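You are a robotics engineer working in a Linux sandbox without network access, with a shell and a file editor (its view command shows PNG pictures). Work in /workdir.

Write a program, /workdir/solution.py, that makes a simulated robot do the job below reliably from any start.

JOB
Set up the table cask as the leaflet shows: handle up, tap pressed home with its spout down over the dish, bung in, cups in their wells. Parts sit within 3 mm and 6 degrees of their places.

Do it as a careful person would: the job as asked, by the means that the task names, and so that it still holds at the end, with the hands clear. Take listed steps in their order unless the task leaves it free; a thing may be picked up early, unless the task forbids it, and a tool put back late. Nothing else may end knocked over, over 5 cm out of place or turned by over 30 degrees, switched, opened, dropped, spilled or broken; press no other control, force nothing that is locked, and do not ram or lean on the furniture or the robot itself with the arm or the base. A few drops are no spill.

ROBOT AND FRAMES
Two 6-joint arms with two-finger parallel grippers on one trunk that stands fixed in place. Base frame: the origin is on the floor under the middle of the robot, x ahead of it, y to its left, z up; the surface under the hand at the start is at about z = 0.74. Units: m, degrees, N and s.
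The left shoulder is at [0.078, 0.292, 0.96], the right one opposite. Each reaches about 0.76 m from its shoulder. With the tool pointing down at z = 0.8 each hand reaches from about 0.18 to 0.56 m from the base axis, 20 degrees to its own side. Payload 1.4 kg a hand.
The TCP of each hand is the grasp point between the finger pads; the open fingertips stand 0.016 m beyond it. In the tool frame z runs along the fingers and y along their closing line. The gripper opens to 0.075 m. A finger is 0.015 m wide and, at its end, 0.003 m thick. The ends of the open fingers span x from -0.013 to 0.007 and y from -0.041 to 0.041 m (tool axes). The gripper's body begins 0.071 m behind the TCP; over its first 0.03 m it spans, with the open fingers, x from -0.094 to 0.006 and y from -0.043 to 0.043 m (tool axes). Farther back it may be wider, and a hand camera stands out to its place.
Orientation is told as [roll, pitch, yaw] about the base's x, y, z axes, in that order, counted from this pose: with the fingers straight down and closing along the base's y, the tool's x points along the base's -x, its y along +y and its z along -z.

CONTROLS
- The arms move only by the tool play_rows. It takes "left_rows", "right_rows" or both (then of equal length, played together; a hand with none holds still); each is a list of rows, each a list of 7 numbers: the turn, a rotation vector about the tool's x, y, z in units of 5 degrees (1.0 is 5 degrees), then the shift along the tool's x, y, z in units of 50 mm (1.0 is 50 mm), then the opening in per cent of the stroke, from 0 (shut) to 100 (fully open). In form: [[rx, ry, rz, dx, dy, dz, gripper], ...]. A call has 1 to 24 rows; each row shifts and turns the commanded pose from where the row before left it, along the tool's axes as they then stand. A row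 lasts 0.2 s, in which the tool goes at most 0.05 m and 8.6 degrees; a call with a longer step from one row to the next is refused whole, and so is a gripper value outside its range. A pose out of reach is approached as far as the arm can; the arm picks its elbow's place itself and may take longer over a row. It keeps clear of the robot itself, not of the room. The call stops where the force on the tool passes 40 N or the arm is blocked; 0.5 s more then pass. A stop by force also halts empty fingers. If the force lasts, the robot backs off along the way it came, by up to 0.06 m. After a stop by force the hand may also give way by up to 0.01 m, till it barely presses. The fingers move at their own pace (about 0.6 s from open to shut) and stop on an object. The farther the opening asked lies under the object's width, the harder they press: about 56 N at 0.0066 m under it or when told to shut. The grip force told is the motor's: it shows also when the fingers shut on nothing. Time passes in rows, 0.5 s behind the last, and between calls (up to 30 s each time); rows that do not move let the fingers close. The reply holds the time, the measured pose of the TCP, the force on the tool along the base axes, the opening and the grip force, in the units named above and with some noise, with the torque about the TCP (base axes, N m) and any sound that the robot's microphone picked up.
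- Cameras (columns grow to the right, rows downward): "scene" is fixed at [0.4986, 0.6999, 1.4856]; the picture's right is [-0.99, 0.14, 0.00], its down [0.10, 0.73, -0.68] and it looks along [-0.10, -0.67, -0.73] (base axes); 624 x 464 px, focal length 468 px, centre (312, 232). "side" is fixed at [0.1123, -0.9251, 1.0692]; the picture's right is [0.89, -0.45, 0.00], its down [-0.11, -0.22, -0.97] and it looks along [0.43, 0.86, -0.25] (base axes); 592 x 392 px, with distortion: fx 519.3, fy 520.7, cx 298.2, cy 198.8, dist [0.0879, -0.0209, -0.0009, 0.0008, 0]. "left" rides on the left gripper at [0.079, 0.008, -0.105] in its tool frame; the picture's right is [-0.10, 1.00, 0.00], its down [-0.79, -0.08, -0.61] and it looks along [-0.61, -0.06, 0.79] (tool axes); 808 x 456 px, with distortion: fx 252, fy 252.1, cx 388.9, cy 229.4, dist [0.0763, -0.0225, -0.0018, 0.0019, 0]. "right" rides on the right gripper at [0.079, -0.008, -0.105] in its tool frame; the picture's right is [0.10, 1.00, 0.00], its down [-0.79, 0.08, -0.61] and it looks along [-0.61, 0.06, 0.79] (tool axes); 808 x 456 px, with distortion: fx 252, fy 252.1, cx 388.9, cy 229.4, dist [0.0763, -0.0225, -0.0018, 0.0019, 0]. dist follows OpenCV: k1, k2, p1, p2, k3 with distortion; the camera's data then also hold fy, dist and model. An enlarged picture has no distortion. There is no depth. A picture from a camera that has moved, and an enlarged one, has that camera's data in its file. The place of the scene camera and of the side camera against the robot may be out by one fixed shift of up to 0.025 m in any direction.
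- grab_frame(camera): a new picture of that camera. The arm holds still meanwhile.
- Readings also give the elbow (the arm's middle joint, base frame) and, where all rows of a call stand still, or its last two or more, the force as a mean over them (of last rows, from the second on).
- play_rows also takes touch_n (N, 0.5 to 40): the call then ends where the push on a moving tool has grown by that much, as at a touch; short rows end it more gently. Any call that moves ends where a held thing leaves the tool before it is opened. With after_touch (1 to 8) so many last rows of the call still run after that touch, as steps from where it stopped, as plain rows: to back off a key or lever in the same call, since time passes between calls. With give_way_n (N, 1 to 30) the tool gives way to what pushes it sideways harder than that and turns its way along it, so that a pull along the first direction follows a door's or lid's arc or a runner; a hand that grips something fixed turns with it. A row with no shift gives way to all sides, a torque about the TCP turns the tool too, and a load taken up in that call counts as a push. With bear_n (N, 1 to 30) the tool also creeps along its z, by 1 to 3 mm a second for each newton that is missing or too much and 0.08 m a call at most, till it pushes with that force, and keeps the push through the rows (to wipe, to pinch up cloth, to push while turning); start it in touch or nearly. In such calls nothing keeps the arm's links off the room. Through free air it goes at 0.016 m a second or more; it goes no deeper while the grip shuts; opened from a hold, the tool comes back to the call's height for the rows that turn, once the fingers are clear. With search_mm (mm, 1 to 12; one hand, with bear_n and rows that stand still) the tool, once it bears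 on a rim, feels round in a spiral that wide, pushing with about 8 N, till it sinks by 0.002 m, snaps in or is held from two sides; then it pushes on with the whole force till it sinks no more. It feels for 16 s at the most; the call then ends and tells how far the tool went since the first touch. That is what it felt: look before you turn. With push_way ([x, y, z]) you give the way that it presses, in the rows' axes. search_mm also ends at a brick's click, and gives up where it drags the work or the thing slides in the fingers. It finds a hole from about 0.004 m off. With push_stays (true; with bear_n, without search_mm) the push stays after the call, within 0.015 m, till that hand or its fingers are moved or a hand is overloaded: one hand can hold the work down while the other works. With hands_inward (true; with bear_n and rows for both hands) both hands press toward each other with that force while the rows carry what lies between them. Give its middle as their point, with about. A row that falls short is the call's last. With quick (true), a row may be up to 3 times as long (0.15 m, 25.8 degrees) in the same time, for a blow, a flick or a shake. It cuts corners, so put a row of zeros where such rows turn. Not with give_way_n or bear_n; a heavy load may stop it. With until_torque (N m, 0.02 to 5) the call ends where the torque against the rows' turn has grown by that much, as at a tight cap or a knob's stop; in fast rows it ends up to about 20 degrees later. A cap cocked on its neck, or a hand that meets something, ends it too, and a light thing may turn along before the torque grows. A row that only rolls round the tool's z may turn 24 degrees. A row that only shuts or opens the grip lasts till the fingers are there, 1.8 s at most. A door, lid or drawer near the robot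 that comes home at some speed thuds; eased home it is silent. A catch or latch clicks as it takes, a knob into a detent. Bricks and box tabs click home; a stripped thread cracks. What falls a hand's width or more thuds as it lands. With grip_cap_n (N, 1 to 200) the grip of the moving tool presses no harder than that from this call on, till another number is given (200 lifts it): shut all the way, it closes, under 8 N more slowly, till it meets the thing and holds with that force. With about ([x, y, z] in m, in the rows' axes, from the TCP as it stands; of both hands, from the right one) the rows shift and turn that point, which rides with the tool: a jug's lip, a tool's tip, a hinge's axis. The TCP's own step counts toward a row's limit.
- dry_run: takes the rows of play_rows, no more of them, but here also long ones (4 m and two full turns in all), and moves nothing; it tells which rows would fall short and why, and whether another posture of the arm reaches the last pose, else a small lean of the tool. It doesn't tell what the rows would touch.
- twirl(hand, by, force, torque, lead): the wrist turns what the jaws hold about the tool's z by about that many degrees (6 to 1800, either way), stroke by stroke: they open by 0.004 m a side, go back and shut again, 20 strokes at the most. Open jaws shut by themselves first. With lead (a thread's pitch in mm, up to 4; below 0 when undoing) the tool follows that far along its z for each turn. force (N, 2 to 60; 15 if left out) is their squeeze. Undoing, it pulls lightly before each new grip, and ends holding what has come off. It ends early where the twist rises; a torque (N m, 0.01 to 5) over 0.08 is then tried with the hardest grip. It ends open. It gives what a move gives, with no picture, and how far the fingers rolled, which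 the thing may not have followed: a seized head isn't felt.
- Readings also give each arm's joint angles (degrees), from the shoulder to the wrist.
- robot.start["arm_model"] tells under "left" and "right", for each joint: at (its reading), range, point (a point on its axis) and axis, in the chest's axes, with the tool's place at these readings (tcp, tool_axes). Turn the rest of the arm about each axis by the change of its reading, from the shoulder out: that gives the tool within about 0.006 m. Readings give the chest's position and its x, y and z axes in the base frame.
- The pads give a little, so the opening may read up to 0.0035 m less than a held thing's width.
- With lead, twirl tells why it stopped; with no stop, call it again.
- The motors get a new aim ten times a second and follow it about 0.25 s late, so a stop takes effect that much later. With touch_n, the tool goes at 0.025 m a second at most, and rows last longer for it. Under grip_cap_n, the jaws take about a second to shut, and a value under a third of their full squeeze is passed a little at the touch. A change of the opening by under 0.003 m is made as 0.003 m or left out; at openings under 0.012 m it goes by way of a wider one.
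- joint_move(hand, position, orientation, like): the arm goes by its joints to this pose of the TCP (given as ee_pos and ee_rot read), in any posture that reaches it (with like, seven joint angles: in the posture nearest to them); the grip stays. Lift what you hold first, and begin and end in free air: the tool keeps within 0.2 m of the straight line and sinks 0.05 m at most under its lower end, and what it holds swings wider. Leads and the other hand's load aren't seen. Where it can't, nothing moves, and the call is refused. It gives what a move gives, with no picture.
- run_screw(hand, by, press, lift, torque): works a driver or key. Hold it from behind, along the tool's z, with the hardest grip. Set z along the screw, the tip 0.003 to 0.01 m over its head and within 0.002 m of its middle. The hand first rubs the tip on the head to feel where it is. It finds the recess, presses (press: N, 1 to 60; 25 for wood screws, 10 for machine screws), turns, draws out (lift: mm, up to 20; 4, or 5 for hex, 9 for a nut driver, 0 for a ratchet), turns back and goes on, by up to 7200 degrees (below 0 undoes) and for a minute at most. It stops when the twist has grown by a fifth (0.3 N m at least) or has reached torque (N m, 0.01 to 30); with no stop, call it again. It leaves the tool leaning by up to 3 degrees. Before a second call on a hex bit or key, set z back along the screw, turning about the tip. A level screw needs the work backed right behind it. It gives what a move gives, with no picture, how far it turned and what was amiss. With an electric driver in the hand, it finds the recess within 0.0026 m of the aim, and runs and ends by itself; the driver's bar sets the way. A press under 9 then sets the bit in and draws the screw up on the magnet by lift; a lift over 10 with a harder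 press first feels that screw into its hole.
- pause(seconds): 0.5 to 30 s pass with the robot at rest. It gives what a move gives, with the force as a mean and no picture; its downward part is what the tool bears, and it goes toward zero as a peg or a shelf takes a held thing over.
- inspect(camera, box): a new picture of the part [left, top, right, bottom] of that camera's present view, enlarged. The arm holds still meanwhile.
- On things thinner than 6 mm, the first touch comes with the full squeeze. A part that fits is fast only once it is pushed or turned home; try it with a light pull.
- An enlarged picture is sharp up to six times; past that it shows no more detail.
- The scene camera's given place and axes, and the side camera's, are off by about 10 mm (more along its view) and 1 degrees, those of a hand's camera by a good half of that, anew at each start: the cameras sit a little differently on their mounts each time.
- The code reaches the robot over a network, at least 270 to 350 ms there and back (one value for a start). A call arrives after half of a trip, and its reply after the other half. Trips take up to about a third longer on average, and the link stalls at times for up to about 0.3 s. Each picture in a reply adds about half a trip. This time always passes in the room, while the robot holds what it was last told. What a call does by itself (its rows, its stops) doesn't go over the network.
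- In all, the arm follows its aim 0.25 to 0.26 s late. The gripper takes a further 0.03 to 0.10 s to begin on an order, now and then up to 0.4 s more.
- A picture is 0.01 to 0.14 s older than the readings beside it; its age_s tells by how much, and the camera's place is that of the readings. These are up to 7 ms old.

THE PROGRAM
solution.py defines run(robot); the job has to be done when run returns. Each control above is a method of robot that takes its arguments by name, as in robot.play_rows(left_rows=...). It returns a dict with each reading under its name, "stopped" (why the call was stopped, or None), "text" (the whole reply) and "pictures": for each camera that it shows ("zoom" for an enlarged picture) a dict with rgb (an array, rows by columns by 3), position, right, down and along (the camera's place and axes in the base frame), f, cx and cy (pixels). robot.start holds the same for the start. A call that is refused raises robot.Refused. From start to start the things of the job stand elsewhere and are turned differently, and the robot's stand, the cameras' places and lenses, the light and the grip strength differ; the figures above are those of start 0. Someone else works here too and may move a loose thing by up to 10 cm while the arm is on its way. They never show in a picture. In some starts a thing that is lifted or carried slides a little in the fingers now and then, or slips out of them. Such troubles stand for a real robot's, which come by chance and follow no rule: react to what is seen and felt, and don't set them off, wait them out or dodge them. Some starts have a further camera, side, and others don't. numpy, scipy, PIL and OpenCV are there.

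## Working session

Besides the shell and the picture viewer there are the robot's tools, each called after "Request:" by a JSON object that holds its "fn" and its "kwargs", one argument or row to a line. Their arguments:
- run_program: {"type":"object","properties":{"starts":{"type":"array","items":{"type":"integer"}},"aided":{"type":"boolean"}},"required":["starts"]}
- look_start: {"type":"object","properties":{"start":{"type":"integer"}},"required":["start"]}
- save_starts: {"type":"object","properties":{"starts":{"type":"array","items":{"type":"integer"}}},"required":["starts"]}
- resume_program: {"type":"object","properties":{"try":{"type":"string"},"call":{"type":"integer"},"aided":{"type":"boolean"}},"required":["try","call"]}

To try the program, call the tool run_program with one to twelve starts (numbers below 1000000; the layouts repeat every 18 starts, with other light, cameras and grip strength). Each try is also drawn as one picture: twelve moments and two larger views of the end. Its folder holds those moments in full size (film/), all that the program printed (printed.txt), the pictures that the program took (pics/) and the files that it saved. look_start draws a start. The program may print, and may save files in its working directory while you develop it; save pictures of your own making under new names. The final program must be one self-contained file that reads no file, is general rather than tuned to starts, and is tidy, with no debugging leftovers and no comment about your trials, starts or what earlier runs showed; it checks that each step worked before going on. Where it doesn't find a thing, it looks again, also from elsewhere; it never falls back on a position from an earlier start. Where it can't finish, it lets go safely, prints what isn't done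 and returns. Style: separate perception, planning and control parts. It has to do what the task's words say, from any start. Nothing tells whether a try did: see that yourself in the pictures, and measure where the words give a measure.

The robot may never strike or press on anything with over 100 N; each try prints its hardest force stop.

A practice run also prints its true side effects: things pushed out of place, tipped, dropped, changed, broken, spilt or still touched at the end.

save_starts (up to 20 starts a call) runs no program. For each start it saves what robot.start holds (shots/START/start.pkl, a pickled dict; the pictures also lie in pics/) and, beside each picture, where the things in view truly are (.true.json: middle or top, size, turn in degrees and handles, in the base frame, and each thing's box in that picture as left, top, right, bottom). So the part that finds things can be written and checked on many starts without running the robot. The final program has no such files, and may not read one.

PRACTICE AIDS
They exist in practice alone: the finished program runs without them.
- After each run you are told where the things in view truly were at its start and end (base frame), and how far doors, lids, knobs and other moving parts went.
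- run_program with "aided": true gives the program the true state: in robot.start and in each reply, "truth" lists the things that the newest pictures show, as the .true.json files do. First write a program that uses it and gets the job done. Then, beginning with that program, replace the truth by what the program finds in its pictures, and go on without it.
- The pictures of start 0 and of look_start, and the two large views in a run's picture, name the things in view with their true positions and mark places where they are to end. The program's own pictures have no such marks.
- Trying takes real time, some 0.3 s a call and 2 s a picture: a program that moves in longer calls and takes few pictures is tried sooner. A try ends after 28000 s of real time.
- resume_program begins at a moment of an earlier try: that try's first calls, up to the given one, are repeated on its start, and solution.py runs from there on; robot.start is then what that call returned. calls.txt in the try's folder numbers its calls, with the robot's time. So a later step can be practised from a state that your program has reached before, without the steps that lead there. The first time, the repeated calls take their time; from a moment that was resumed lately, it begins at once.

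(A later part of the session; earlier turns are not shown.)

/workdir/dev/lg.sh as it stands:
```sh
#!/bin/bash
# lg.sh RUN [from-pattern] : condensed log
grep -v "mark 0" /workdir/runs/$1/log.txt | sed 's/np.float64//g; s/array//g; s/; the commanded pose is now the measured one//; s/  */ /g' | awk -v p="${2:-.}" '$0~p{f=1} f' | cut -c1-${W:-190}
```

Request:
{"fn": "run_program", "kwargs": {
  "starts": [25,28,29,32,33,30,35,19,23,38,39,26],
  "aided": true
}}

```text
start 25: the program ran to its end; ended at 1639 s after 756 calls; force stops 0; side effects: cask barrel is still touched; picture: runs/027_start25/film.png
truly, at the start (base frame, m): cask plinth middle [0.477, 0.088, 0.752], turned -177.0 degrees; cask saddle middle [0.578, 0.303, 0.789], turned -92.0 degrees; cask saddle middle [0.638, 0.301, 0.789], turned -92.0 degrees; table cask middle [0.624, -0.105, 0.816], turned -90.0 degrees; wooden bung middle [0.488, 0.452, 0.754], turned 164.0 degrees; drip dish middle [0.384, 0.403, 0.751], turned -9.0 degrees; tasting cup middle [0.507, -0.195, 0.763], turned -7.0 degrees; tasting cup middle [0.419, -0.106, 0.763], turned 161.0 degrees; tasting cup middle [0.658, -0.218, 0.763], turned -63.0 degrees; tasting cup middle [0.688, 0.006, 0.763], turned 33.0 degrees; brass tap middle [0.329, 0.277, 0.749], turned 167.0 degrees; tap block middle [0.5, 0.33, 0.75], turned -90.0 degrees; saddle rack middle [0.608, 0.302, 0.748], turned -92.0 degrees
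truly, at the end (base frame, m): cask plinth middle [0.459, 0.09, 0.752], turned 170.0 degrees; cask saddle middle [0.446, 0.014, 0.796], turned 170.0 degrees; cask saddle middle [0.461, 0.097, 0.796], turned 170.0 degrees; table cask middle [0.227, 0.45, 0.794], turned -161.0 degrees; wooden bung middle [0.488, 0.452, 0.754], turned 164.0 degrees; drip dish middle [0.472, 0.162, 0.764], turned -37.0 degrees; tasting cup middle [0.355, 0.057, 0.776], turned -7.0 degrees; tasting cup middle [0.562, 0.112, 0.776], turned 120.0 degrees; tasting cup middle [0.369, 0.146, 0.776], turned -23.0 degrees; tasting cup middle [0.546, 0.024, 0.776], turned 2.0 degrees; brass tap middle [0.328, 0.275, 0.749], turned 163.0 degrees
85 survey missing [] off: 
122 towed plinth [ 19.   -0.7 -12. ] got [ 17.1  -3.1 -12.5]
151 towed saddle rack [ 19.2   0.1 -23. ] got [ 17.5   3.2 -22.8]
Not in place: cask, tap, bung
756 errors sad 0.2/0.2 sad 0.5/0.2 dis 0.5/0.0 cas 460.3/135.7 tap 117.1/148.6 bun 111.3/133.9 cup 0.3/0.1 cup 0.4/0.1 cup 0.3/0.1 cup 0.5/0.0 troubles 16 t 1639 real 3369

start 28: the program ran to its end; ended at 2249 s after 977 calls; force stops 0; side effects: none; picture: runs/027_start28/film.png
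truly, at the start (base frame, m): cask plinth middle [0.528, 0.112, 0.752], turned -175.0 degrees; cask saddle middle [0.535, 0.316, 0.789], turned -83.0 degrees; cask saddle middle [0.594, 0.323, 0.789], turned -83.0 degrees; table cask middle [0.535, -0.13, 0.816], turned -83.0 degrees; wooden bung middle [0.656, 0.334, 0.754], turned -107.0 degrees; drip dish middle [0.338, 0.429, 0.751], turned -129.0 degrees; tasting cup middle [0.366, -0.213, 0.763], turned -81.0 degrees; tasting cup middle [0.331, -0.112, 0.763], turned 93.0 degrees; tasting cup middle [0.327, 0.158, 0.763], turned 165.0 degrees; tasting cup middle [0.513, -0.297, 0.763], turned 107.0 degrees; brass tap middle [0.497, 0.472, 0.749], turned -124.0 degrees; tap block middle [0.45, 0.33, 0.75], turned -90.0 degrees; saddle rack middle [0.564, 0.319, 0.748], turned -83.0 degrees
truly, at the end (base frame, m): cask plinth middle [0.52, 0.077, 0.752], turned -171.0 degrees; cask saddle middle [0.532, 0.001, 0.796], turned 9.0 degrees; cask saddle middle [0.519, 0.084, 0.796], turned 9.0 degrees; table cask middle [0.385, 0.418, 0.783], turned -8.0 degrees; wooden bung middle [0.38, 0.196, 0.751], turned -136.0 degrees; drip dish middle [0.508, 0.149, 0.764], turned -79.0 degrees; tasting cup middle [0.431, 0.013, 0.776], turned -86.0 degrees; tasting cup middle [0.61, 0.133, 0.776], turned 95.0 degrees; tasting cup middle [0.625, 0.043, 0.776], turned -176.0 degrees; tasting cup middle [0.417, 0.101, 0.776], turned 178.0 degrees; brass tap middle [0.368, 0.515, 0.798], turned -8.0 degrees
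truly, parts that move: sixth cream game bead slides from 0 (shut) to 228 (open) mm: 0 at the start, 0 to 0 on the way, 0 at the end; sixth red game bead slides from 0 (shut) to 228 (open) mm: 0 at the start, 0 to 0 on the way, 0 at the end
57 survey missing [] off: 
95 towed plinth [ 38.2  -3.1 -18. ] got [ 35.9  -0.5 -19.8]
123 towed saddle rack [ 0.1 -0.3 18. ] got [-2.3  3.2 17.9]
573 tap True at 28 N drift 4
718 towed plinth [-33.1 -10.7  31.9] got [-35.2  22.7  24.2]
Not in place: cask
977 errors sad 0.4/0.4 sad 0.3/0.2 dis 0.2/0.5 cas 407.6/118.6 tap 0.1/1.6 bun 0.1/0.4 cup 0.3/0.2 cup 0.3/0.2 cup 0.4/0.1 cup 0.3/0.4 troubles 17 t 2248 real 4098

start 29: the program ran to its end; ended at 3522 s after 1559 calls; force stops 0; side effects: none; picture: runs/027_start29/film.png
truly, at the start (base frame, m): cask plinth middle [0.451, 0.183, 0.752], turned -180.0 degrees; cask saddle middle [0.534, 0.401, 0.789], turned -85.0 degrees; cask saddle middle [0.593, 0.406, 0.789], turned -85.0 degrees; table cask middle [0.577, -0.051, 0.816], turned -94.0 degrees; wooden bung middle [0.354, 0.506, 0.754], turned -81.0 degrees; drip dish middle [0.571, 0.549, 0.751], turned -71.0 degrees; tasting cup middle [0.54, -0.195, 0.763], turned 50.0 degrees; tasting cup middle [0.437, -0.083, 0.763], turned 89.0 degrees; tasting cup middle [0.42, -0.182, 0.763], turned 22.0 degrees; tasting cup middle [0.318, -0.098, 0.763], turned 92.0 degrees; brass tap middle [0.313, 0.437, 0.749], turned 139.0 degrees; tap block middle [0.45, 0.38, 0.75], turned -90.0 degrees; saddle rack middle [0.564, 0.404, 0.748], turned -85.0 degrees
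truly, at the end (base frame, m): cask plinth middle [0.447, 0.183, 0.752], turned 169.0 degrees; cask saddle middle [0.433, 0.107, 0.796], turned 169.0 degrees; cask saddle middle [0.448, 0.19, 0.796], turned 169.0 degrees; table cask middle [0.28, 0.413, 0.808], turned -30.0 degrees; wooden bung middle [0.373, 0.488, 0.751], turned -135.0 degrees; drip dish middle [0.462, 0.256, 0.764], turned -105.0 degrees; tasting cup middle [0.54, -0.195, 0.763], turned 50.0 degrees; tasting cup middle [0.551, 0.205, 0.776], turned 70.0 degrees; tasting cup middle [0.358, 0.24, 0.776], turned 13.0 degrees; tasting cup middle [0.341, 0.153, 0.776], turned 111.0 degrees; brass tap middle [0.25, 0.326, 0.773], turned -30.0 degrees
69 survey missing [] off: 
107 towed plinth [ 18.5  -1.4 -12.1] got [  4.   -0.8 -11.3]
134 towed saddle rack [ -1.   -0.5 -23. ] got [ -0.9   2.8 -22.7]
445 tap True at 22 N drift 2
Not in place: saddle, cask, bung, cup
1559 errors sad 8.6/0.2 sad 0.2/0.3 dis 0.6/0.1 cas 314.0/161.6 tap 0.1/2.2 bun 51.1/26.9 cup 36.1/0.7 cup 0.2/0.7 cup 0.5/0.1 cup 0.6/0.2 troubles 19 t 3522 real 5525

start 32: the program ran to its end; ended at 1235 s after 585 calls; force stops 0; side effects: none; picture: runs/027_start32/film.png
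truly, at the start (base frame, m): cask plinth middle [0.541, 0.08, 0.752], turned -1.0 degrees; cask saddle middle [0.529, 0.318, 0.789], turned -96.0 degrees; cask saddle middle [0.589, 0.312, 0.789], turned -96.0 degrees; table cask middle [0.598, -0.143, 0.816], turned 92.0 degrees; wooden bung middle [0.341, -0.05, 0.754], turned -31.0 degrees; drip dish middle [0.327, 0.216, 0.751], turned -77.0 degrees; tasting cup middle [0.511, -0.274, 0.763], turned -146.0 degrees; tasting cup middle [0.605, -0.376, 0.763], turned 151.0 degrees; tasting cup middle [0.287, -0.251, 0.763], turned 136.0 degrees; tasting cup middle [0.354, -0.109, 0.763], turned 88.0 degrees; brass tap middle [0.288, 0.1, 0.749], turned 176.0 degrees; tap block middle [0.45, 0.28, 0.75], turned -90.0 degrees; saddle rack middle [0.559, 0.315, 0.748], turned -96.0 degrees
truly, at the end (base frame, m): cask plinth middle [0.509, 0.071, 0.752], turned 20.0 degrees; cask saddle middle [0.482, 0.144, 0.796], turned -160.0 degrees; cask saddle middle [0.511, 0.065, 0.796], turned -160.0 degrees; table cask middle [0.494, -0.203, 0.807], turned 57.0 degrees; wooden bung middle [0.341, -0.05, 0.754], turned -31.0 degrees; drip dish middle [0.533, 0.003, 0.764], turned -41.0 degrees; tasting cup middle [0.614, 0.067, 0.776], turned -90.0 degrees; tasting cup middle [0.43, 0.0, 0.776], turned -170.0 degrees; tasting cup middle [0.399, 0.085, 0.776], turned -174.0 degrees; tasting cup middle [0.583, 0.152, 0.776], turned 105.0 degrees; brass tap middle [0.288, 0.1, 0.749], turned 176.0 degrees
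truly, parts that move: fifth cream game bead slides from 0 (shut) to 228 (open) mm: 0 at the start, 0 to 0 on the way, 0 at the end; fourth cream game bead slides from 0 (shut) to 228 (open) mm: 0 at the start, 0 to 0 on the way, 0 at the end; fifth red game bead slides from 0 (shut) to 228 (open) mm: 0 at the start, 0 to 0 on the way, 0 at the end; fourth red game bead slides from 0 (shut) to 228 (open) mm: 0 at the start, 0 to 0 on the way, 0 at the end
73 survey missing [] off: 
109 towed plinth [-38.1  -0.7  23. ] got [-32.2  -9.7  21. ]
135 towed saddle rack [  0.2   0.3 -12.1] got [ -0.5   2.6 -11.5]
Not in place: cask, tap, bung
585 errors sad 0.4/0.1 sad 0.3/0.2 dis 0.3/0.4 cas 298.0/171.3 tap 242.8/94.8 bun 97.8/153.1 cup 0.5/0.1 cup 0.3/0.2 cup 0.5/0.1 cup 0.4/0.2 troubles 6 t 1234 real 3019

start 33: the program ran to its end; ended at 1453 s after 689 calls; force stops 0; side effects: none; picture: runs/027_start33/film.png
truly, at the start (base frame, m): cask plinth middle [0.424, -0.024, 0.752], turned 179.0 degrees; cask saddle middle [0.527, 0.167, 0.789], turned -88.0 degrees; cask saddle middle [0.587, 0.169, 0.789], turned -88.0 degrees; table cask middle [0.594, -0.286, 0.816], turned -137.0 degrees; wooden bung middle [0.523, 0.392, 0.754], turned 88.0 degrees; drip dish middle [0.496, 0.325, 0.751], turned 76.0 degrees; tasting cup middle [0.439, -0.217, 0.763], turned -120.0 degrees; tasting cup middle [0.622, 0.01, 0.763], turned -162.0 degrees; tasting cup middle [0.439, -0.411, 0.763], turned 11.0 degrees; tasting cup middle [0.579, -0.428, 0.763], turned 151.0 degrees; brass tap middle [0.368, 0.19, 0.749], turned 44.0 degrees; tap block middle [0.45, 0.18, 0.75], turned -90.0 degrees
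truly, at the end (base frame, m): cask plinth middle [0.424, -0.024, 0.752], turned 179.0 degrees; cask saddle middle [0.424, -0.016, 0.796], turned 0.0 degrees; cask saddle middle [0.423, -0.101, 0.796], turned 0.0 degrees; table cask middle [0.353, 0.343, 0.816], turned -95.0 degrees; wooden bung middle [0.523, 0.392, 0.754], turned 88.0 degrees; drip dish middle [0.425, 0.05, 0.764], turned 21.0 degrees; tasting cup middle [0.521, -0.075, 0.776], turned -82.0 degrees; tasting cup middle [0.522, 0.015, 0.776], turned -155.0 degrees; tasting cup middle [0.326, 0.017, 0.776], turned 66.0 degrees; tasting cup middle [0.327, -0.073, 0.776], turned -150.0 degrees; brass tap middle [0.368, 0.19, 0.749], turned 44.0 degrees
47 survey missing [] off: 
81 towed saddle rack [ 0.2  0.2 12. ] got [ 1.2  1.7 11.7]
Not in place: cask, tap, bung
689 errors sad 0.1/0.2 sad 0.7/0.1 dis 0.4/0.5 cas 408.4/117.5 tap 91.9/155.3 bun 120.5/90.3 cup 0.4/0.2 cup 0.5/0.2 cup 0.4/0.2 cup 0.4/0.2 troubles 24 t 1452 real 2692

start 30: the program ran to its end; ended at 4467 s after 1863 calls; force stops 0; side effects: cask bung on the floor; picture: runs/027_start30/film.png
truly, at the start (base frame, m): cask plinth middle [0.517, 0.091, 0.752], turned -97.0 degrees; cask saddle middle [0.551, 0.355, 0.789], turned -112.0 degrees; cask saddle middle [0.607, 0.333, 0.789], turned -112.0 degrees; table cask middle [0.459, -0.173, 0.816], turned 6.0 degrees; wooden bung middle [0.284, 0.245, 0.754], turned 22.0 degrees; drip dish middle [0.615, 0.504, 0.751], turned -64.0 degrees; tasting cup middle [0.345, -0.115, 0.763], turned -47.0 degrees; tasting cup middle [0.357, -0.241, 0.763], turned -95.0 degrees; tasting cup middle [0.628, -0.283, 0.763], turned 40.0 degrees; tasting cup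 middle [0.508, -0.32, 0.763], turned -77.0 degrees; brass tap middle [0.452, 0.467, 0.749], turned -112.0 degrees; tap block middle [0.45, 0.33, 0.75], turned -90.0 degrees; saddle rack middle [0.579, 0.344, 0.748], turned -112.0 degrees
truly, at the end (base frame, m): cask plinth middle [0.517, 0.091, 0.752], turned -97.0 degrees; cask saddle middle [0.594, 0.082, 0.796], turned 83.0 degrees; cask saddle middle [0.51, 0.092, 0.796], turned 83.0 degrees; table cask middle [0.546, 0.088, 0.883], turned -97.0 degrees; wooden bung middle [0.7, -0.777, 0.011], turned -52.0 degrees; drip dish middle [0.444, 0.101, 0.764], turned 86.0 degrees; tasting cup middle [0.579, 0.183, 0.776], turned -54.0 degrees; tasting cup middle [0.49, 0.194, 0.776], turned -57.0 degrees; tasting cup middle [0.555, -0.012, 0.776], turned 82.0 degrees; tasting cup middle [0.465, -0.001, 0.776], turned -33.0 degrees; brass tap middle [0.456, 0.099, 0.843], turned -97.0 degrees
truly, parts that move: sixth cream game bead slides from 0 (shut) to 228 (open) mm: 0 at the start, 0 to 0 on the way, 0 at the end; sixth red game bead slides from 0 (shut) to 228 (open) mm: 0 at the start, 0 to 0 on the way, 0 at the end; fifth cream game bead slides from 0 (shut) to 228 (open) mm: 0 at the start, 0 to 0 on the way, 0 at the end; fifth red game bead slides from 0 (shut) to 228 (open) mm: 0 at the start, 0 to 0 on the way, 0 at the end; fourth cream game bead slides from 0 (shut) to 228 (open) mm: 0 at the start, 0 to 0 on the way, 0 at the end; fourth red game bead slides from 0 (shut) to 228 (open) mm: 0 at the start, 0 to 0 on the way, 0 at the end
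68 survey missing [] off: 
877 tap True at 37 N drift 7
Not in place: bung
1863 errors sad 0.7/0.2 sad 0.3/0.3 dis 0.6/0.3 cas 0.6/0.1 tap 0.3/0.4 bun 0.1/0.4 cup 0.3/0.2 cup 0.3/1.5 cup 0.5/0.3 cup 0.3/0.3 troubles 12 t 4466 real 6246

start 35: the program ran to its end; ended at 1609 s after 702 calls; force stops 0; side effects: none; picture: runs/027_start35/film.png
truly, at the start (base frame, m): cask plinth middle [0.477, 0.048, 0.752], turned -7.0 degrees; cask saddle middle [0.541, 0.27, 0.789], turned -95.0 degrees; cask saddle middle [0.6, 0.265, 0.789], turned -95.0 degrees; table cask middle [0.59, -0.159, 0.816], turned -90.0 degrees; wooden bung middle [0.364, 0.386, 0.754], turned 30.0 degrees; drip dish middle [0.5, 0.39, 0.751], turned -6.0 degrees; tasting cup middle [0.471, -0.173, 0.763], turned 122.0 degrees; tasting cup middle [0.479, -0.372, 0.763], turned -163.0 degrees; tasting cup middle [0.478, -0.25, 0.763], turned 104.0 degrees; tasting cup middle [0.24, -0.126, 0.763], turned -100.0 degrees; brass tap middle [0.593, 0.453, 0.749], turned -150.0 degrees; tap block middle [0.45, 0.28, 0.75], turned -90.0 degrees; saddle rack middle [0.57, 0.268, 0.748], turned -95.0 degrees
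truly, at the end (base frame, m): cask plinth middle [0.441, 0.039, 0.752], turned 11.0 degrees; cask saddle middle [0.426, 0.115, 0.796], turned -169.0 degrees; cask saddle middle [0.442, 0.032, 0.796], turned -169.0 degrees; table cask middle [0.435, 0.068, 0.883], turned 11.0 degrees; wooden bung middle [0.427, 0.111, 0.93], turned -4.0 degrees; drip dish middle [0.456, -0.033, 0.764], turned -43.0 degrees; tasting cup middle [0.528, 0.107, 0.776], turned 42.0 degrees; tasting cup middle [0.352, -0.019, 0.776], turned -84.0 degrees; tasting cup middle [0.544, 0.018, 0.776], turned 179.0 degrees; tasting cup middle [0.335, 0.07, 0.776], turned 8.0 degrees; brass tap middle [0.452, -0.021, 0.843], turned 11.0 degrees
60 survey missing [] off: 
97 towed plinth [-38.8  -4.7  18.1] got [-34.  -12.8  17.7]
122 towed saddle rack [  0.3  -2.5 -22.9] got [  2.8  -0.5 -23.2]
408 tap True at 25 N drift 5
The cask is set up.
702 errors sad 0.6/0.1 sad 0.5/0.2 dis 0.5/0.5 cas 0.4/0.4 tap 0.5/0.7 bun 0.3/0.1 cup 0.3/0.2 cup 0.3/0.3 cup 0.5/0.1 cup 0.4/0.1 troubles 0 t 1608 real 3298

start 19: the program ran to its end; ended at 1424 s after 647 calls; force stops 0; side effects: none; picture: runs/027_start19/film.png
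truly, at the start (base frame, m): cask plinth middle [0.506, 0.059, 0.752], turned -88.0 degrees; cask saddle middle [0.555, 0.277, 0.789], turned -93.0 degrees; cask saddle middle [0.615, 0.274, 0.789], turned -93.0 degrees; table cask middle [0.371, -0.192, 0.816], turned -93.0 degrees; wooden bung middle [0.657, 0.1, 0.754], turned 144.0 degrees; drip dish middle [0.718, 0.419, 0.751], turned 99.0 degrees; tasting cup middle [0.492, -0.292, 0.763], turned -71.0 degrees; tasting cup middle [0.584, -0.369, 0.763], turned -28.0 degrees; tasting cup middle [0.528, -0.212, 0.763], turned 127.0 degrees; tasting cup middle [0.627, -0.152, 0.763], turned -132.0 degrees; brass tap middle [0.323, 0.215, 0.749], turned -69.0 degrees; tap block middle [0.45, 0.28, 0.75], turned -90.0 degrees
truly, at the end (base frame, m): cask plinth middle [0.506, 0.059, 0.752], turned -88.0 degrees; cask saddle middle [0.584, 0.061, 0.796], turned 92.0 degrees; cask saddle middle [0.498, 0.058, 0.796], turned 92.0 degrees; table cask middle [0.536, 0.059, 0.883], turned -88.0 degrees; wooden bung middle [0.579, 0.06, 0.93], turned 154.0 degrees; drip dish middle [0.434, 0.057, 0.764], turned 66.0 degrees; tasting cup middle [0.469, -0.041, 0.776], turned -34.0 degrees; tasting cup middle [0.463, 0.155, 0.776], turned -18.0 degrees; tasting cup middle [0.553, 0.159, 0.776], turned 140.0 degrees; tasting cup middle [0.558, -0.038, 0.776], turned -94.0 degrees; brass tap middle [0.446, 0.057, 0.842], turned -88.0 degrees
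truly, parts that move: sixth cream game bead slides from 0 (shut) to 228 (open) mm: 0 at the start, 0 to 0 on the way, 0 at the end; sixth red game bead slides from 0 (shut) to 228 (open) mm: 0 at the start, 0 to 0 on the way, 0 at the end; fifth cream game bead slides from 0 (shut) to 228 (open) mm: 0 at the start, 0 to 0 on the way, 0 at the end; fifth red game bead slides from 0 (shut) to 228 (open) mm: 0 at the start, 0 to 0 on the way, 0 at the end
48 survey missing [] off: 
80 towed saddle rack [ 12.8  13.3 -23.1] got [ 11.4   9.4 -22.9]
397 tap True at 22 N drift 2
The cask is set up.
647 errors sad 1.6/1.4 sad 0.4/0.2 dis 0.6/0.1 cas 1.3/0.5 tap 0.1/0.8 bun 0.2/0.1 cup 1.0/2.1 cup 0.3/0.1 cup 0.3/0.2 cup 0.4/0.3 troubles 0 t 1424 real 2588

start 23: the program ran to its end; ended at 1916 s after 793 calls; force stops 0; side effects: none; picture: runs/027_start23/film.png
truly, at the start (base frame, m): cask plinth middle [0.524, -0.149, 0.752], turned -95.0 degrees; cask saddle middle [0.559, 0.093, 0.789], turned -79.0 degrees; cask saddle middle [0.618, 0.104, 0.789], turned -79.0 degrees; table cask middle [0.599, -0.372, 0.816], turned -79.0 degrees; wooden bung middle [0.546, 0.274, 0.754], turned -76.0 degrees; drip dish middle [0.414, 0.23, 0.751], turned -144.0 degrees; tasting cup middle [0.253, -0.24, 0.763], turned 108.0 degrees; tasting cup middle [0.723, -0.444, 0.763], turned 83.0 degrees; tasting cup middle [0.356, -0.174, 0.763], turned -158.0 degrees; tasting cup middle [0.366, -0.564, 0.763], turned -83.0 degrees; brass tap middle [0.33, 0.136, 0.749], turned 64.0 degrees; tap block middle [0.45, 0.08, 0.75], turned -90.0 degrees; saddle rack middle [0.588, 0.098, 0.748], turned -79.0 degrees
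truly, at the end (base frame, m): cask plinth middle [0.524, -0.149, 0.752], turned -95.0 degrees; cask saddle middle [0.601, -0.155, 0.796], turned -95.0 degrees; cask saddle middle [0.516, -0.148, 0.796], turned -95.0 degrees; table cask middle [0.552, -0.151, 0.883], turned -95.0 degrees; wooden bung middle [0.596, -0.155, 0.93], turned -114.0 degrees; drip dish middle [0.452, -0.143, 0.764], turned 179.0 degrees; tasting cup middle [0.491, -0.048, 0.776], turned 155.0 degrees; tasting cup middle [0.565, -0.251, 0.776], turned 142.0 degrees; tasting cup middle [0.582, -0.055, 0.776], turned -148.0 degrees; tasting cup middle [0.475, -0.243, 0.776], turned 5.0 degrees; brass tap middle [0.462, -0.143, 0.843], turned -95.0 degrees
truly, parts that move: third red game bead slides from 0 (shut) to 228 (open) mm: 0 at the start, 0 to 0 on the way, 0 at the end; third cream game bead slides from 0 (shut) to 228 (open) mm: 0 at the start, 0 to 0 on the way, 0 at the end; second red game bead slides from 0 (shut) to 228 (open) mm: 0 at the start, 0 to 0 on the way, 0 at the end; second cream game bead slides from 0 (shut) to 228 (open) mm: 0 at the start, 0 to 0 on the way, 0 at the end
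92 survey missing [] off:  tasting cup 8
445 tap True at 25 N drift 10
The cask is set up.
793 errors sad 0.7/0.2 sad 0.2/0.3 dis 0.5/0.3 cas 0.5/0.1 tap 0.2/0.5 bun 0.3/0.3 cup 0.4/0.1 cup 0.3/0.3 cup 0.2/0.1 cup 0.4/0.2 troubles 0 t 1915 real 2999

start 38: the program ran to its end; ended at 3420 s after 1387 calls; force stops 0; side effects: none; picture: runs/027_start38/film.png
truly, at the start (base frame, m): cask plinth middle [0.475, -0.004, 0.752], turned -89.0 degrees; cask saddle middle [0.613, 0.218, 0.789], turned -91.0 degrees; cask saddle middle [0.672, 0.216, 0.789], turned -91.0 degrees; table cask middle [0.576, -0.275, 0.816], turned 95.0 degrees; wooden bung middle [0.53, 0.199, 0.754], turned -88.0 degrees; drip dish middle [0.591, 0.381, 0.751], turned -110.0 degrees; tasting cup middle [0.31, -0.344, 0.763], turned 157.0 degrees; tasting cup middle [0.569, -0.394, 0.763], turned -133.0 degrees; tasting cup middle [0.396, -0.329, 0.763], turned -109.0 degrees; tasting cup middle [0.414, -0.24, 0.763], turned -106.0 degrees; brass tap middle [0.483, 0.415, 0.749], turned 22.0 degrees; tap block middle [0.45, 0.23, 0.75], turned -90.0 degrees
truly, at the end (base frame, m): cask plinth middle [0.476, -0.004, 0.752], turned -89.0 degrees; cask saddle middle [0.553, -0.003, 0.796], turned -90.0 degrees; cask saddle middle [0.468, -0.076, 0.816], turned -92.0 degrees; table cask middle [0.317, -0.448, 0.805], turned -153.0 degrees; wooden bung middle [0.343, -0.21, 0.755], turned -30.0 degrees; drip dish middle [0.402, -0.004, 0.764], turned -169.0 degrees; tasting cup middle [0.437, -0.108, 0.78], turned 156.0 degrees; tasting cup middle [0.434, 0.093, 0.776], turned -114.0 degrees; tasting cup middle [0.524, 0.095, 0.776], turned -81.0 degrees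; tasting cup middle [0.527, -0.101, 0.776], turned -19.0 degrees; brass tap middle [0.3, -0.355, 0.777], turned -153.0 degrees
54 survey missing [] off: 
89 towed saddle rack [  0.9 -38.3  23. ] got [ -0.1 -34.1  23.7]
523 tap True at 37 N drift 12
Not in place: saddle, cask, bung
1387 errors sad 0.3/0.3 sad 35.2/86.8 dis 0.4/0.1 cas 408.6/80.1 tap 0.1/0.8 bun 102.6/128.2 cup 0.3/0.1 cup 0.2/0.3 cup 0.7/0.2 cup 0.3/0.0 troubles 19 t 3420 real 5525

start 39: the program ran to its end; ended at 2836 s after 1068 calls; force stops 0; side effects: none; picture: runs/027_start39/film.png
truly, at the start (base frame, m): cask plinth middle [0.556, -0.056, 0.752], turned -87.0 degrees; cask saddle middle [0.528, 0.23, 0.789], turned -83.0 degrees; cask saddle middle [0.588, 0.238, 0.789], turned -83.0 degrees; table cask middle [0.513, -0.279, 0.816], turned -89.0 degrees; wooden bung middle [0.403, 0.31, 0.754], turned -130.0 degrees; drip dish middle [0.308, 0.125, 0.751], turned -149.0 degrees; tasting cup middle [0.306, -0.052, 0.763], turned -44.0 degrees; tasting cup middle [0.391, -0.094, 0.763], turned 152.0 degrees; tasting cup middle [0.619, -0.455, 0.763], turned -151.0 degrees; tasting cup middle [0.342, -0.36, 0.763], turned -163.0 degrees; brass tap middle [0.464, 0.417, 0.749], turned 33.0 degrees; tap block middle [0.45, 0.18, 0.75], turned -90.0 degrees; saddle rack middle [0.558, 0.234, 0.748], turned -83.0 degrees
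truly, at the end (base frame, m): cask plinth middle [0.545, -0.052, 0.752], turned -70.0 degrees; cask saddle middle [0.617, -0.025, 0.796], turned -69.0 degrees; cask saddle middle [0.538, -0.055, 0.796], turned -70.0 degrees; table cask middle [0.571, -0.043, 0.883], turned -70.0 degrees; wooden bung middle [0.612, -0.026, 0.93], turned 117.0 degrees; drip dish middle [0.476, -0.077, 0.764], turned -166.0 degrees; tasting cup middle [0.558, 0.058, 0.776], turned -19.0 degrees; tasting cup middle [0.626, -0.127, 0.776], turned -165.0 degrees; tasting cup middle [0.473, 0.026, 0.776], turned -113.0 degrees; tasting cup middle [0.541, -0.158, 0.776], turned -168.0 degrees; brass tap middle [0.485, -0.074, 0.844], turned -70.0 degrees
truly, parts that move: sixth red game bead slides from 0 (shut) to 228 (open) mm: 0 at the start, 0 to 0 on the way, 0 at the end; fifth red game bead slides from 0 (shut) to 228 (open) mm: 0 at the start, 0 to 0 on the way, 0 at the end; fifth cream game bead slides from 0 (shut) to 228 (open) mm: 0 at the start, 0 to 0 on the way, 0 at the end; fourth red game bead slides from 0 (shut) to 228 (open) mm: 0 at the start, 0 to 0 on the way, 0 at the end
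50 survey missing [] off:  brass tap 8
88 towed plinth [-14.4 -11.2  17.9] got [ -5.4 -10.9  17. ]
439 tap True at 22 N drift 1
The cask is set up.
1068 errors sad 0.5/0.2 sad 0.2/0.2 dis 0.4/0.2 cas 1.8/0.6 tap 0.2/0.6 bun 0.2/0.1 cup 0.5/0.2 cup 0.5/0.1 cup 0.5/0.2 cup 0.2/0.0 troubles 2 t 2836 real 4582

start 26: the program ran to its end; ended at 1181 s after 525 calls; force stops 0; side effects: none; picture: runs/027_start26/film.png
truly, at the start (base frame, m): cask plinth middle [0.479, -0.049, 0.752], turned -88.0 degrees; cask saddle middle [0.532, 0.185, 0.789], turned -89.0 degrees; cask saddle middle [0.592, 0.186, 0.789], turned -89.0 degrees; table cask middle [0.596, -0.266, 0.816], turned -100.0 degrees; wooden bung middle [0.385, 0.118, 0.754], turned -160.0 degrees; drip dish middle [0.376, 0.321, 0.751], turned -23.0 degrees; tasting cup middle [0.398, -0.375, 0.763], turned 139.0 degrees; tasting cup middle [0.658, -0.394, 0.763], turned 53.0 degrees; tasting cup middle [0.483, -0.379, 0.763], turned -13.0 degrees; tasting cup middle [0.478, -0.229, 0.763], turned 176.0 degrees; brass tap middle [0.662, 0.023, 0.749], turned -90.0 degrees; tap block middle [0.45, 0.18, 0.75], turned -90.0 degrees; saddle rack middle [0.562, 0.186, 0.748], turned -89.0 degrees
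truly, at the end (base frame, m): cask plinth middle [0.479, -0.049, 0.752], turned -88.0 degrees; cask saddle middle [0.556, -0.047, 0.796], turned -88.0 degrees; cask saddle middle [0.472, -0.049, 0.796], turned -88.0 degrees; table cask middle [0.507, -0.048, 0.883], turned -88.0 degrees; wooden bung middle [0.551, -0.047, 0.93], turned 143.0 degrees; drip dish middle [0.405, -0.05, 0.764], turned -51.0 degrees; tasting cup middle [0.442, -0.148, 0.776], turned -169.0 degrees; tasting cup middle [0.436, 0.047, 0.776], turned 65.0 degrees; tasting cup middle [0.526, 0.05, 0.776], turned -4.0 degrees; tasting cup middle [0.532, -0.146, 0.776], turned -113.0 degrees; brass tap middle [0.662, 0.023, 0.749], turned -90.0 degrees
truly, parts that move: second red game bead slides from 0 (shut) to 228 (open) mm: 0 at the start, 0 to 0 on the way, 0 at the end
50 survey missing [] off: 
82 towed saddle rack [ 0.   1.  18.1] got [-0.7 -2.4 18. ]
Not in place: tap
525 errors sad 0.3/0.2 sad 0.4/0.2 dis 0.6/0.1 cas 1.2/0.3 tap 109.4/78.3 bun 0.1/0.2 cup 0.6/0.1 cup 0.4/0.2 cup 0.3/0.1 cup 0.4/0.1 troubles 4 t 1181 real 2105
```

```bash
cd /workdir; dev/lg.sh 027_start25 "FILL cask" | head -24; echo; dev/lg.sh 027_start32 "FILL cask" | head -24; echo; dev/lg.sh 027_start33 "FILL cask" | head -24
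```

```text
 279 566 FILL cask [ 0.441 -0.014 0.864]
 279 566 plan ('right', 'T', (34.4), 24, ([ -5., -29., 152.]), ([ 0.5, 0.8, -0.3])) 51s
 299 642 track cask main 0.96 ['scene', 'side', 'right'] [ 4. 0.8 -0.2 0.3 -0. -7.9]
 299 642 picked 21.8 [ 1.3 -1.9 -2.1 -7.6 0.4 -2.3]
 299 642 plan ('right', 'T', (12.9), 24, ([ -5., -32., 152.]), ([ 0.4, 0.9, -0.3])) 4s
 306 658 STOPPED play_rows row 7 (right hand): the arm was blocked
 307 660 TROUBLE stopped in row 7 (right hand): the arm was blocked @ ['put_down', 'follow', 'play']
 309 664 STOPPED play_rows row 8 (right hand): the arm was blocked
 310 665 TROUBLE stopped in row 8 (right hand): the arm was blocked @ ['glide', 'follow', 'play']
 315 667 FILL cask [ 0.441 -0.014 0.864]
 315 667 plan ('right', 'T', (14.6), 24, ([ -5., -32., 152.]), ([ 0.4, 0.9, -0.3])) 12s
 321 684 STOPPED play_rows row 7 (right hand): the arm was blocked
 322 685 TROUBLE stopped in row 7 (right hand): the arm was blocked @ ['put_down', 'follow', 'play']
 324 690 STOPPED play_rows row 9 (right hand): the arm was blocked
 325 690 TROUBLE stopped in row 9 (right hand): the arm was blocked @ ['glide', 'follow', 'play']
 330 692 FILL cask [ 0.441 -0.014 0.864]
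 330 692 plan ('right', 'T', (13.7), 24, ([ -5., -32., 151.]), ([ 0.4, 0.9, -0.3])) 9s
 331 704 lag right [ 0.1 1.4 -1.5 3.1 -0.1 0.1] path [[71, 64, 42, 15, 15, 6], [67, 61, 54, -6, 4, 2]] t: 704.0
 339 715 STOPPED play_rows row 7 (right hand): the arm was blocked
 340 716 TROUBLE stopped in row 7 (right hand): the arm was blocked @ ['put_down', 'follow', 'play']
 342 720 STOPPED play_rows row 8 (right hand): the arm was blocked
 343 721 TROUBLE stopped in row 8 (right hand): the arm was blocked @ ['glide', 'follow', 'play']
 348 723 FILL cask [ 0.441 -0.014 0.864]
 348 723 plan ('right', 'T', (17.1), 24, ([ -5., -33., 151.]), ([ 0.4, 0.9, -0.3])) 22s

 233 466 FILL cask [0.473 0.17 0.864]
 233 466 plan ('right', 'T', (23.5), 24, ([ -5., -11., 152.]), ([ 0.5, -0.8, -0.3])) 14s
 250 514 track cask main 0.94 ['scene', 'side', 'right'] [-1.7 -2.7 1.7 -0.2 0.1 7.8]
 250 514 picked 21.9 [ 1.5 1.7 -2.3 7.5 -0. 2.6]
 250 514 plan ('right', 'T', (11.8), 24, ([ -5., -8., 152.]), ([ 0.4, -0.9, -0.3])) 2s
 262 536 put down cask table [ 0.7 0.1 -0.2 -0.1 0.1 0.2]
 262 536 plan ('right', '', (6.0), 16, ([-2., 86., 80.]), ([ 0.5, -0.8, -0.3])) 2s
 278 572 track cask main 0.98 ['scene', 'side', 'right'] [-4.1 3.4 -6.9 2.6 1.5 -2.4]
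 278 572 picked 15.4 [-4. -0.3 -1.1 -2.2 -3.2 -0.5]
 278 572 plan ('right', '', (2.8), 17, ([-3., 86., 84.]), ([ 0.5, -0.8, -0.3])) 0s
 279 577 STOPPED play_rows row 5 (right hand): the held thing left the tool
 280 578 TROUBLE stopped in row 5 (right hand): the held thing left the tool @ ['travel', 'follow', 'play']
 288 580 identify scene cask [ 0.505 -0.185] -> None
 291 580 identify scene cask [ 0.496 -0.197] -> ('cask', ([ 0.492, -0.183, 0.776]), 56, ([ 0.6, -0.8, 0. ]))
 296 600 find_handle [-0. -0.2 0.1 -0. -0. 6.4]
 296 600 FILL cask [0.473 0.17 0.864]
 296 600 plan None 1s
 296 600 TROUBLE no way to bring the cask @ ['attempt', 'fill']
 296 600 FILL cask [0.473 0.17 0.864]
 296 600 plan None 0s
 296 600 TROUBLE no way to bring the cask @ ['attempt', 'fill']
 296 600 FILL cask [0.473 0.17 0.864]
 296 600 plan None 0s
 296 600 TROUBLE no way to bring the cask @ ['attempt', 'fill']

 207 418 FILL cask [ 0.423 -0.13 0.864]
 207 418 plan ('right', 'T', (25.1), 24, ([ 10., -17., 152.]), ([-0.9, -0.2, -0.3])) 56s
 224 470 track cask main 0.95 ['scene', 'side', 'right'] [ 0.7 0.1 0.1 -0.1 0.1 -6.7]
 224 470 picked 21.8 [-1.2 -1.2 -0.8 -6.3 -0.2 -1.9]
 224 470 plan ('right', 'T', (11.3), 24, ([ 10., -16., 154.]), ([-0.9, -0.4, -0.3])) 5s
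 229 482 track cask main 0.96 ['scene', 'side', 'right'] [ 3.5 0.9 -7. 0.5 -0.7 0.2]
 230 486 STOPPED play_rows row 6 (right hand): the arm was blocked
 231 487 TROUBLE stopped in row 6 (right hand): the arm was blocked @ ['put_down', 'follow', 'play']
 233 491 STOPPED play_rows row 8 (right hand): the arm was blocked
 234 493 TROUBLE stopped in row 8 (right hand): the arm was blocked @ ['glide', 'follow', 'play']
 238 495 FILL cask [ 0.422 -0.13 0.864]
 238 495 plan ('right', 'T', (12.2), 24, ([ 10., -16., 154.]), ([-0.9, -0.4, -0.3])) 25s
 243 512 STOPPED play_rows row 6 (right hand): the arm was blocked
 244 513 TROUBLE stopped in row 6 (right hand): the arm was blocked @ ['put_down', 'follow', 'play']
 246 517 STOPPED play_rows row 8 (right hand): the arm was blocked
 247 518 TROUBLE stopped in row 8 (right hand): the arm was blocked @ ['glide', 'follow', 'play']
 251 520 FILL cask [ 0.422 -0.13 0.864]
 251 520 plan ('right', 'T', (11.4), 24, ([ 10., -16., 154.]), ([-0.9, -0.4, -0.3])) 38s
 256 547 STOPPED play_rows row 6 (right hand): the arm was blocked
 257 548 TROUBLE stopped in row 6 (right hand): the arm was blocked @ ['put_down', 'follow', 'play']
 259 552 STOPPED play_rows row 8 (right hand): the arm was blocked
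 260 553 TROUBLE stopped in row 8 (right hand): the arm was blocked @ ['glide', 'follow', 'play']
 264 555 FILL cask [ 0.422 -0.13 0.864]
 264 555 plan ('right', 'T', (10.9), 24, ([ 10., -16., 154.]), ([-0.9, -0.4, -0.3])) 17s
```

```bash
cd /workdir; W=170 dev/lg.sh 027_start28 "FILL cask" | grep -v "line_up\|pushed" | head -90
```

```text
 246 563 FILL cask [0.466 0.007 0.864]
 246 563 plan ('left', 'T', (32.4), 24, ([ -6., -26., 157.]), ([ 0.5, 0.5, -0.7])) 56s
 261 634 STOPPED play_rows row 10 (left hand): the arm was blocked
 262 635 TROUBLE stopped in row 10 (left hand): the arm was blocked @ ['glide', 'follow', 'play']
 266 637 FILL cask [0.466 0.007 0.864]
 266 637 plan ('left', 'T', (13.6), 25, ([ -5., -25., 158.]), ([ 0.5, 0.5, -0.7])) 40s
 279 688 put down cask table [-4.6 -1.5 -0. 0.2 0. -0. ]
 279 688 plan ('left', '', (6.7), 16, ([-0., 82., 87.]), ([-0.2, -0.6, -0.8])) 2s
 296 728 track cask main 0.96 ['scene', 'side', 'left'] [-2.6 6.7 -8.2 5.2 -1. -2.3]
 296 728 picked 15.6 [-0.7 -0.1 0.1 1.4 5.8 -1.8]
 296 728 plan ('left', '', (3.1), 18, ([ 0., 82., 87.]), ([-0.1, -0.7, -0.7])) 1s
 323 799 => 0.5 mm 0.5 deg [ 0.4 -0.1 0.5 -0.1 -0.3 0.4]
 323 799 FILL tap [0.505 0.155 0.844]
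 323 799 plan ('left', '', (20.2), 49, ([ 9., 1., 34.]), ([-0.8, -0.1, -0.6])) 5s
 341 847 track tap main 0.87 ['scene', 'side', 'left'] [0.8 5.5 0.3 1.1 0.2 4.3]
 341 847 picked 46.2 [ 3.4 1. -3.1 3.5 0.9 3.7]
 341 847 plan ('left', 'T', (26.0), 48, ([13., 1., 34.]), ([-0.8, -0.1, -0.6])) 14s
 353 876 put down tap table [-0.8 2. 1.2 0.2 0.5 0.5]
 353 876 plan ('left', '', (19.6), 49, ([ 9., 1., 34.]), ([-0.8, -0.1, -0.6])) 4s
 369 909 track tap main 0.91 ['scene', 'side', 'left'] [ 2.8 2.6 -2.4 2.9 0.7 6.4]
 369 909 picked 45.9 [ 0.5 0.9 -3.2 3.9 1.5 5.6]
 369 909 plan ('left', 'T', (26.3), 48, ([12., 1., 36.]), ([-0.8, -0.1, -0.6])) 12s
 381 938 put down tap table [-0.7 1.4 -0.5 -0.5 0.4 1. ]
 381 938 plan ('left', '', (19.1), 49, ([ 9., 1., 34.]), ([-0.8, -0.1, -0.6])) 5s
 395 960 picked 47.7 [-0.1 -1.2 1. -1.2 -0.1 0.8]
 395 960 plan ('left', '', (12.2), 50, ([ 8., 2., 34.]), ([-0.8, -0.2, -0.6])) 2s
 410 994 track cask main 0.97 ['scene', 'side', 'right'] [ 4.1 0.1 3.1 -0.9 -4.2 0.3]
 414 1006 track tap main 0.83 ['scene', 'left'] [-4.9 -1.1 -0.5 -1.4 -1.5 3.3]
 414 1006 TROUBLE the tap has slid in the fingers @ ['run', 'approach', 'check_grip']
 420 1018 FILL cask [0.466 0.007 0.864]
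 435 1054 put down tap table [-0.4 -0.1 -1.9 0.4 0.8 0.9]
 435 1054 plan ('left', '', (4.9), 16, ([ 1., 84., 86.]), ([-0.5, -0.8, -0.3])) 1s
 441 1067 track cask main 0.98 ['scene', 'side', 'left'] [-5.2 -1.3 0.1 -0.1 5.2 -0.8]
 450 1082 picked 15.3 [ 0.2 0.1 -1.3 -0.7 0.1 0.1]
 450 1082 plan ('left', '', (1.9), 17, ([ 2., 86., 87.]), ([-0.5, -0.8, -0.3])) 0s
 474 1138 => 0.3 mm 1.0 deg [ 0.7 -0.1 0.3 -0.1 -0.2 1. ]
 474 1138 FILL tap [0.505 0.155 0.844]
 474 1138 plan ('left', '', (18.7), 49, ([ 9., 1., 34.]), ([-0.8, -0.1, -0.6])) 2s
 492 1182 track tap main 0.88 ['scene', 'side', 'left'] [ 2.2 2.3 -3.2 1.8 -0.6 6.4]
 492 1182 picked 45.9 [ 1.1 1. -2.9 4.4 -0.1 4.7]
 492 1182 plan ('left', 'T', (25.8), 48, ([12., 1., 35.]), ([-0.8, -0.1, -0.6])) 10s
 504 1210 put down tap table [-0.1 -2. -4.9 -0.1 0.2 0.9]
 504 1210 plan ('left', '', (18.7), 49, ([ 9., 1., 34.]), ([-0.8, -0.1, -0.6])) 3s
 518 1232 track tap main 0.89 ['scene', 'side', 'left'] [ 1.5 1.3 -3.5 3. 0.8 2.3]
 518 1232 picked 46.5 [ 1.1 -0.2 -1.2 0.2 2. 3.4]
 518 1232 plan ('left', '', (13.7), 48, ([10., 1., 34.]), ([-0.8, -0.1, -0.6])) 2s
 549 1319 helper right most 48 [ 0.6 0.6 -0.6] pusher 28
 571 1375 SOUND heard: snap
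 573 1375 tap True at 28 N drift 4
 582 1389 track cask main 0.95 ['scene', 'side', 'left', 'right'] [-5.9 -1.1 -3.4 -0.4 3.5 -0.4]
 590 1389 => 0.1 mm 1.6 deg [-0.1 -0.1 -0. 0.5 0.2 1.5]
 590 1389 FILL bung [0.474 0.039 0.916]
 590 1389 plan ('left', '', (4.6), 22, ([ 7., 2., 29.]), ([-0.7, -0.2, -0.7])) 1s
 605 1432 track bung main 0.77 ['scene', 'left'] [-0.7 0.4 -0.6 0.7 0.2 -0. ]
 605 1432 picked 20.7 [-0.1 -0.1 -0.4 -0.3 -0.2 0.5]
 605 1432 plan ('left', '', (2.5), 23, ([ 7., 2., 29.]), ([-0.7, -0.2, -0.7])) 0s
 634 1497 => 0.1 mm 0.5 deg [ 0. 0.2 0. -0.2 0.4 15. ]
 634 1497 FILL cup [0.575 0.035 0.753]
 634 1497 plan ('right', '', (8.2), 43, ([-7., 7., 48.]), ([ 0.6, -0.6, -0.5])) 1s
 652 1543 picked 41.4 [-2.8 0.2 1.4 0.5 -0.8 -0.4]
 652 1543 plan ('right', '', (3.9), 43, ([-5., 5., 50.]), ([ 0.6, -0.6, -0.4])) 1s
 683 1608 => 0.4 mm 0.2 deg [ -0.3 0.6 0.3 -0.2 0. -30.2]
 683 1608 FILL cup [0.598 0.122 0.753]
 683 1608 plan None 1s
 683 1608 TOW plinth [-33.1 -10.7 0.1 -0. -0.1 31.9] left 0.0135
 698 1680 lag left [-0.4 -0.5 0.9 1.9 1.1 4.9] path [[-29, 27, 121, 32, 0, 76], [-33, 32, 112, 36, 0, 57]] t: 1680.1
 702 1681 track plinth main 0.97 ['scene', 'side', 'left'] [ 0.1 4.1 -0.1 -0. 0.1 -2.2]
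 704 1691 lag left [-1.8 -0.7 1. 2. 3.9 5.8] path [[-33, 32, 113, 38, 1, 62], [-33, 41, 97, 43, 1, 34]] t: 1691.3
 708 1693 track plinth main 0.95 ['scene', 'side', 'left'] [ 2.4 7.4 -0.1 -0. 0. -4.2]
 709 1698 lag left [-3.4 -0.2 0.1 2.1 4.2 5.6] path [[-36, 40, 98, 46, 5, 42], [-30, 42, 95, 44, 2, 30]] t: 1698.4
 713 1700 track plinth main 0.96 ['scene', 'side', 'left'] [ 2.1 4.4 -0.2 0. 0. -2.4]
 718 1707 towed plinth [-33.1 -10.7 31.9] got [-35.2 22.7 24.2]
 718 1707 TROUBLE no way to bring the cup @ ['attempt', 'fill']
 718 1707 FILL cup [0.612 0.133 0.753]
 718 1707 plan ('left', '', (6.5), 42, ([-7., 0., 46.]), ([ 0.8, 0. , -0.6])) 1s
 734 1744 picked 42.6 [-0.3 0. -0.2 -0.1 -0.1 0.6]
 734 1744 plan ('left', '', (3.5), 45, ([-7., 0., 46.]), ([ 0.8, 0. , -0.6])) 0s
 750 1791 => 0.3 mm 0.2 deg [ 0.8 -0.1 -0.1 0.2 0.1 105. ]
 750 1791 FILL saddle [0.534 0.002 0.764]
 750 1791 plan ('left', '', (4.4), 16, ([ 0., 82., 87.]), ([-0.4, -0.6, -0.7])) 1s
 764 1833 STOPPED play_rows row 11 (left hand): the arm was blocked
 765 1834 TROUBLE stopped in row 11 (left hand): the arm was blocked @ ['glide', 'follow', 'play']
 769 1836 FILL cask [ 0.538 -0.026 0.864]
 769 1836 plan ('left', '', (1.7), 18, ([ 1., 83., 85.]), ([-0.4, -0.6, -0.7])) 0s
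 770 1842 STOPPED play_rows row 6 (left hand): the arm was blocked
 771 1844 TROUBLE stopped in row 6 (left hand): the arm was blocked @ ['travel', 'follow', 'play']
 775 1846 FILL cask [ 0.538 -0.026 0.864]
 775 1846 plan ('left', '', (1.7), 18, ([ 1., 83., 85.]), ([-0.4, -0.6, -0.7])) 0s
 776 1851 STOPPED play_rows row 6 (left hand): the arm was blocked
 777 1852 TROUBLE stopped in row 6 (left hand): the arm was blocked @ ['travel', 'follow', 'play']
```

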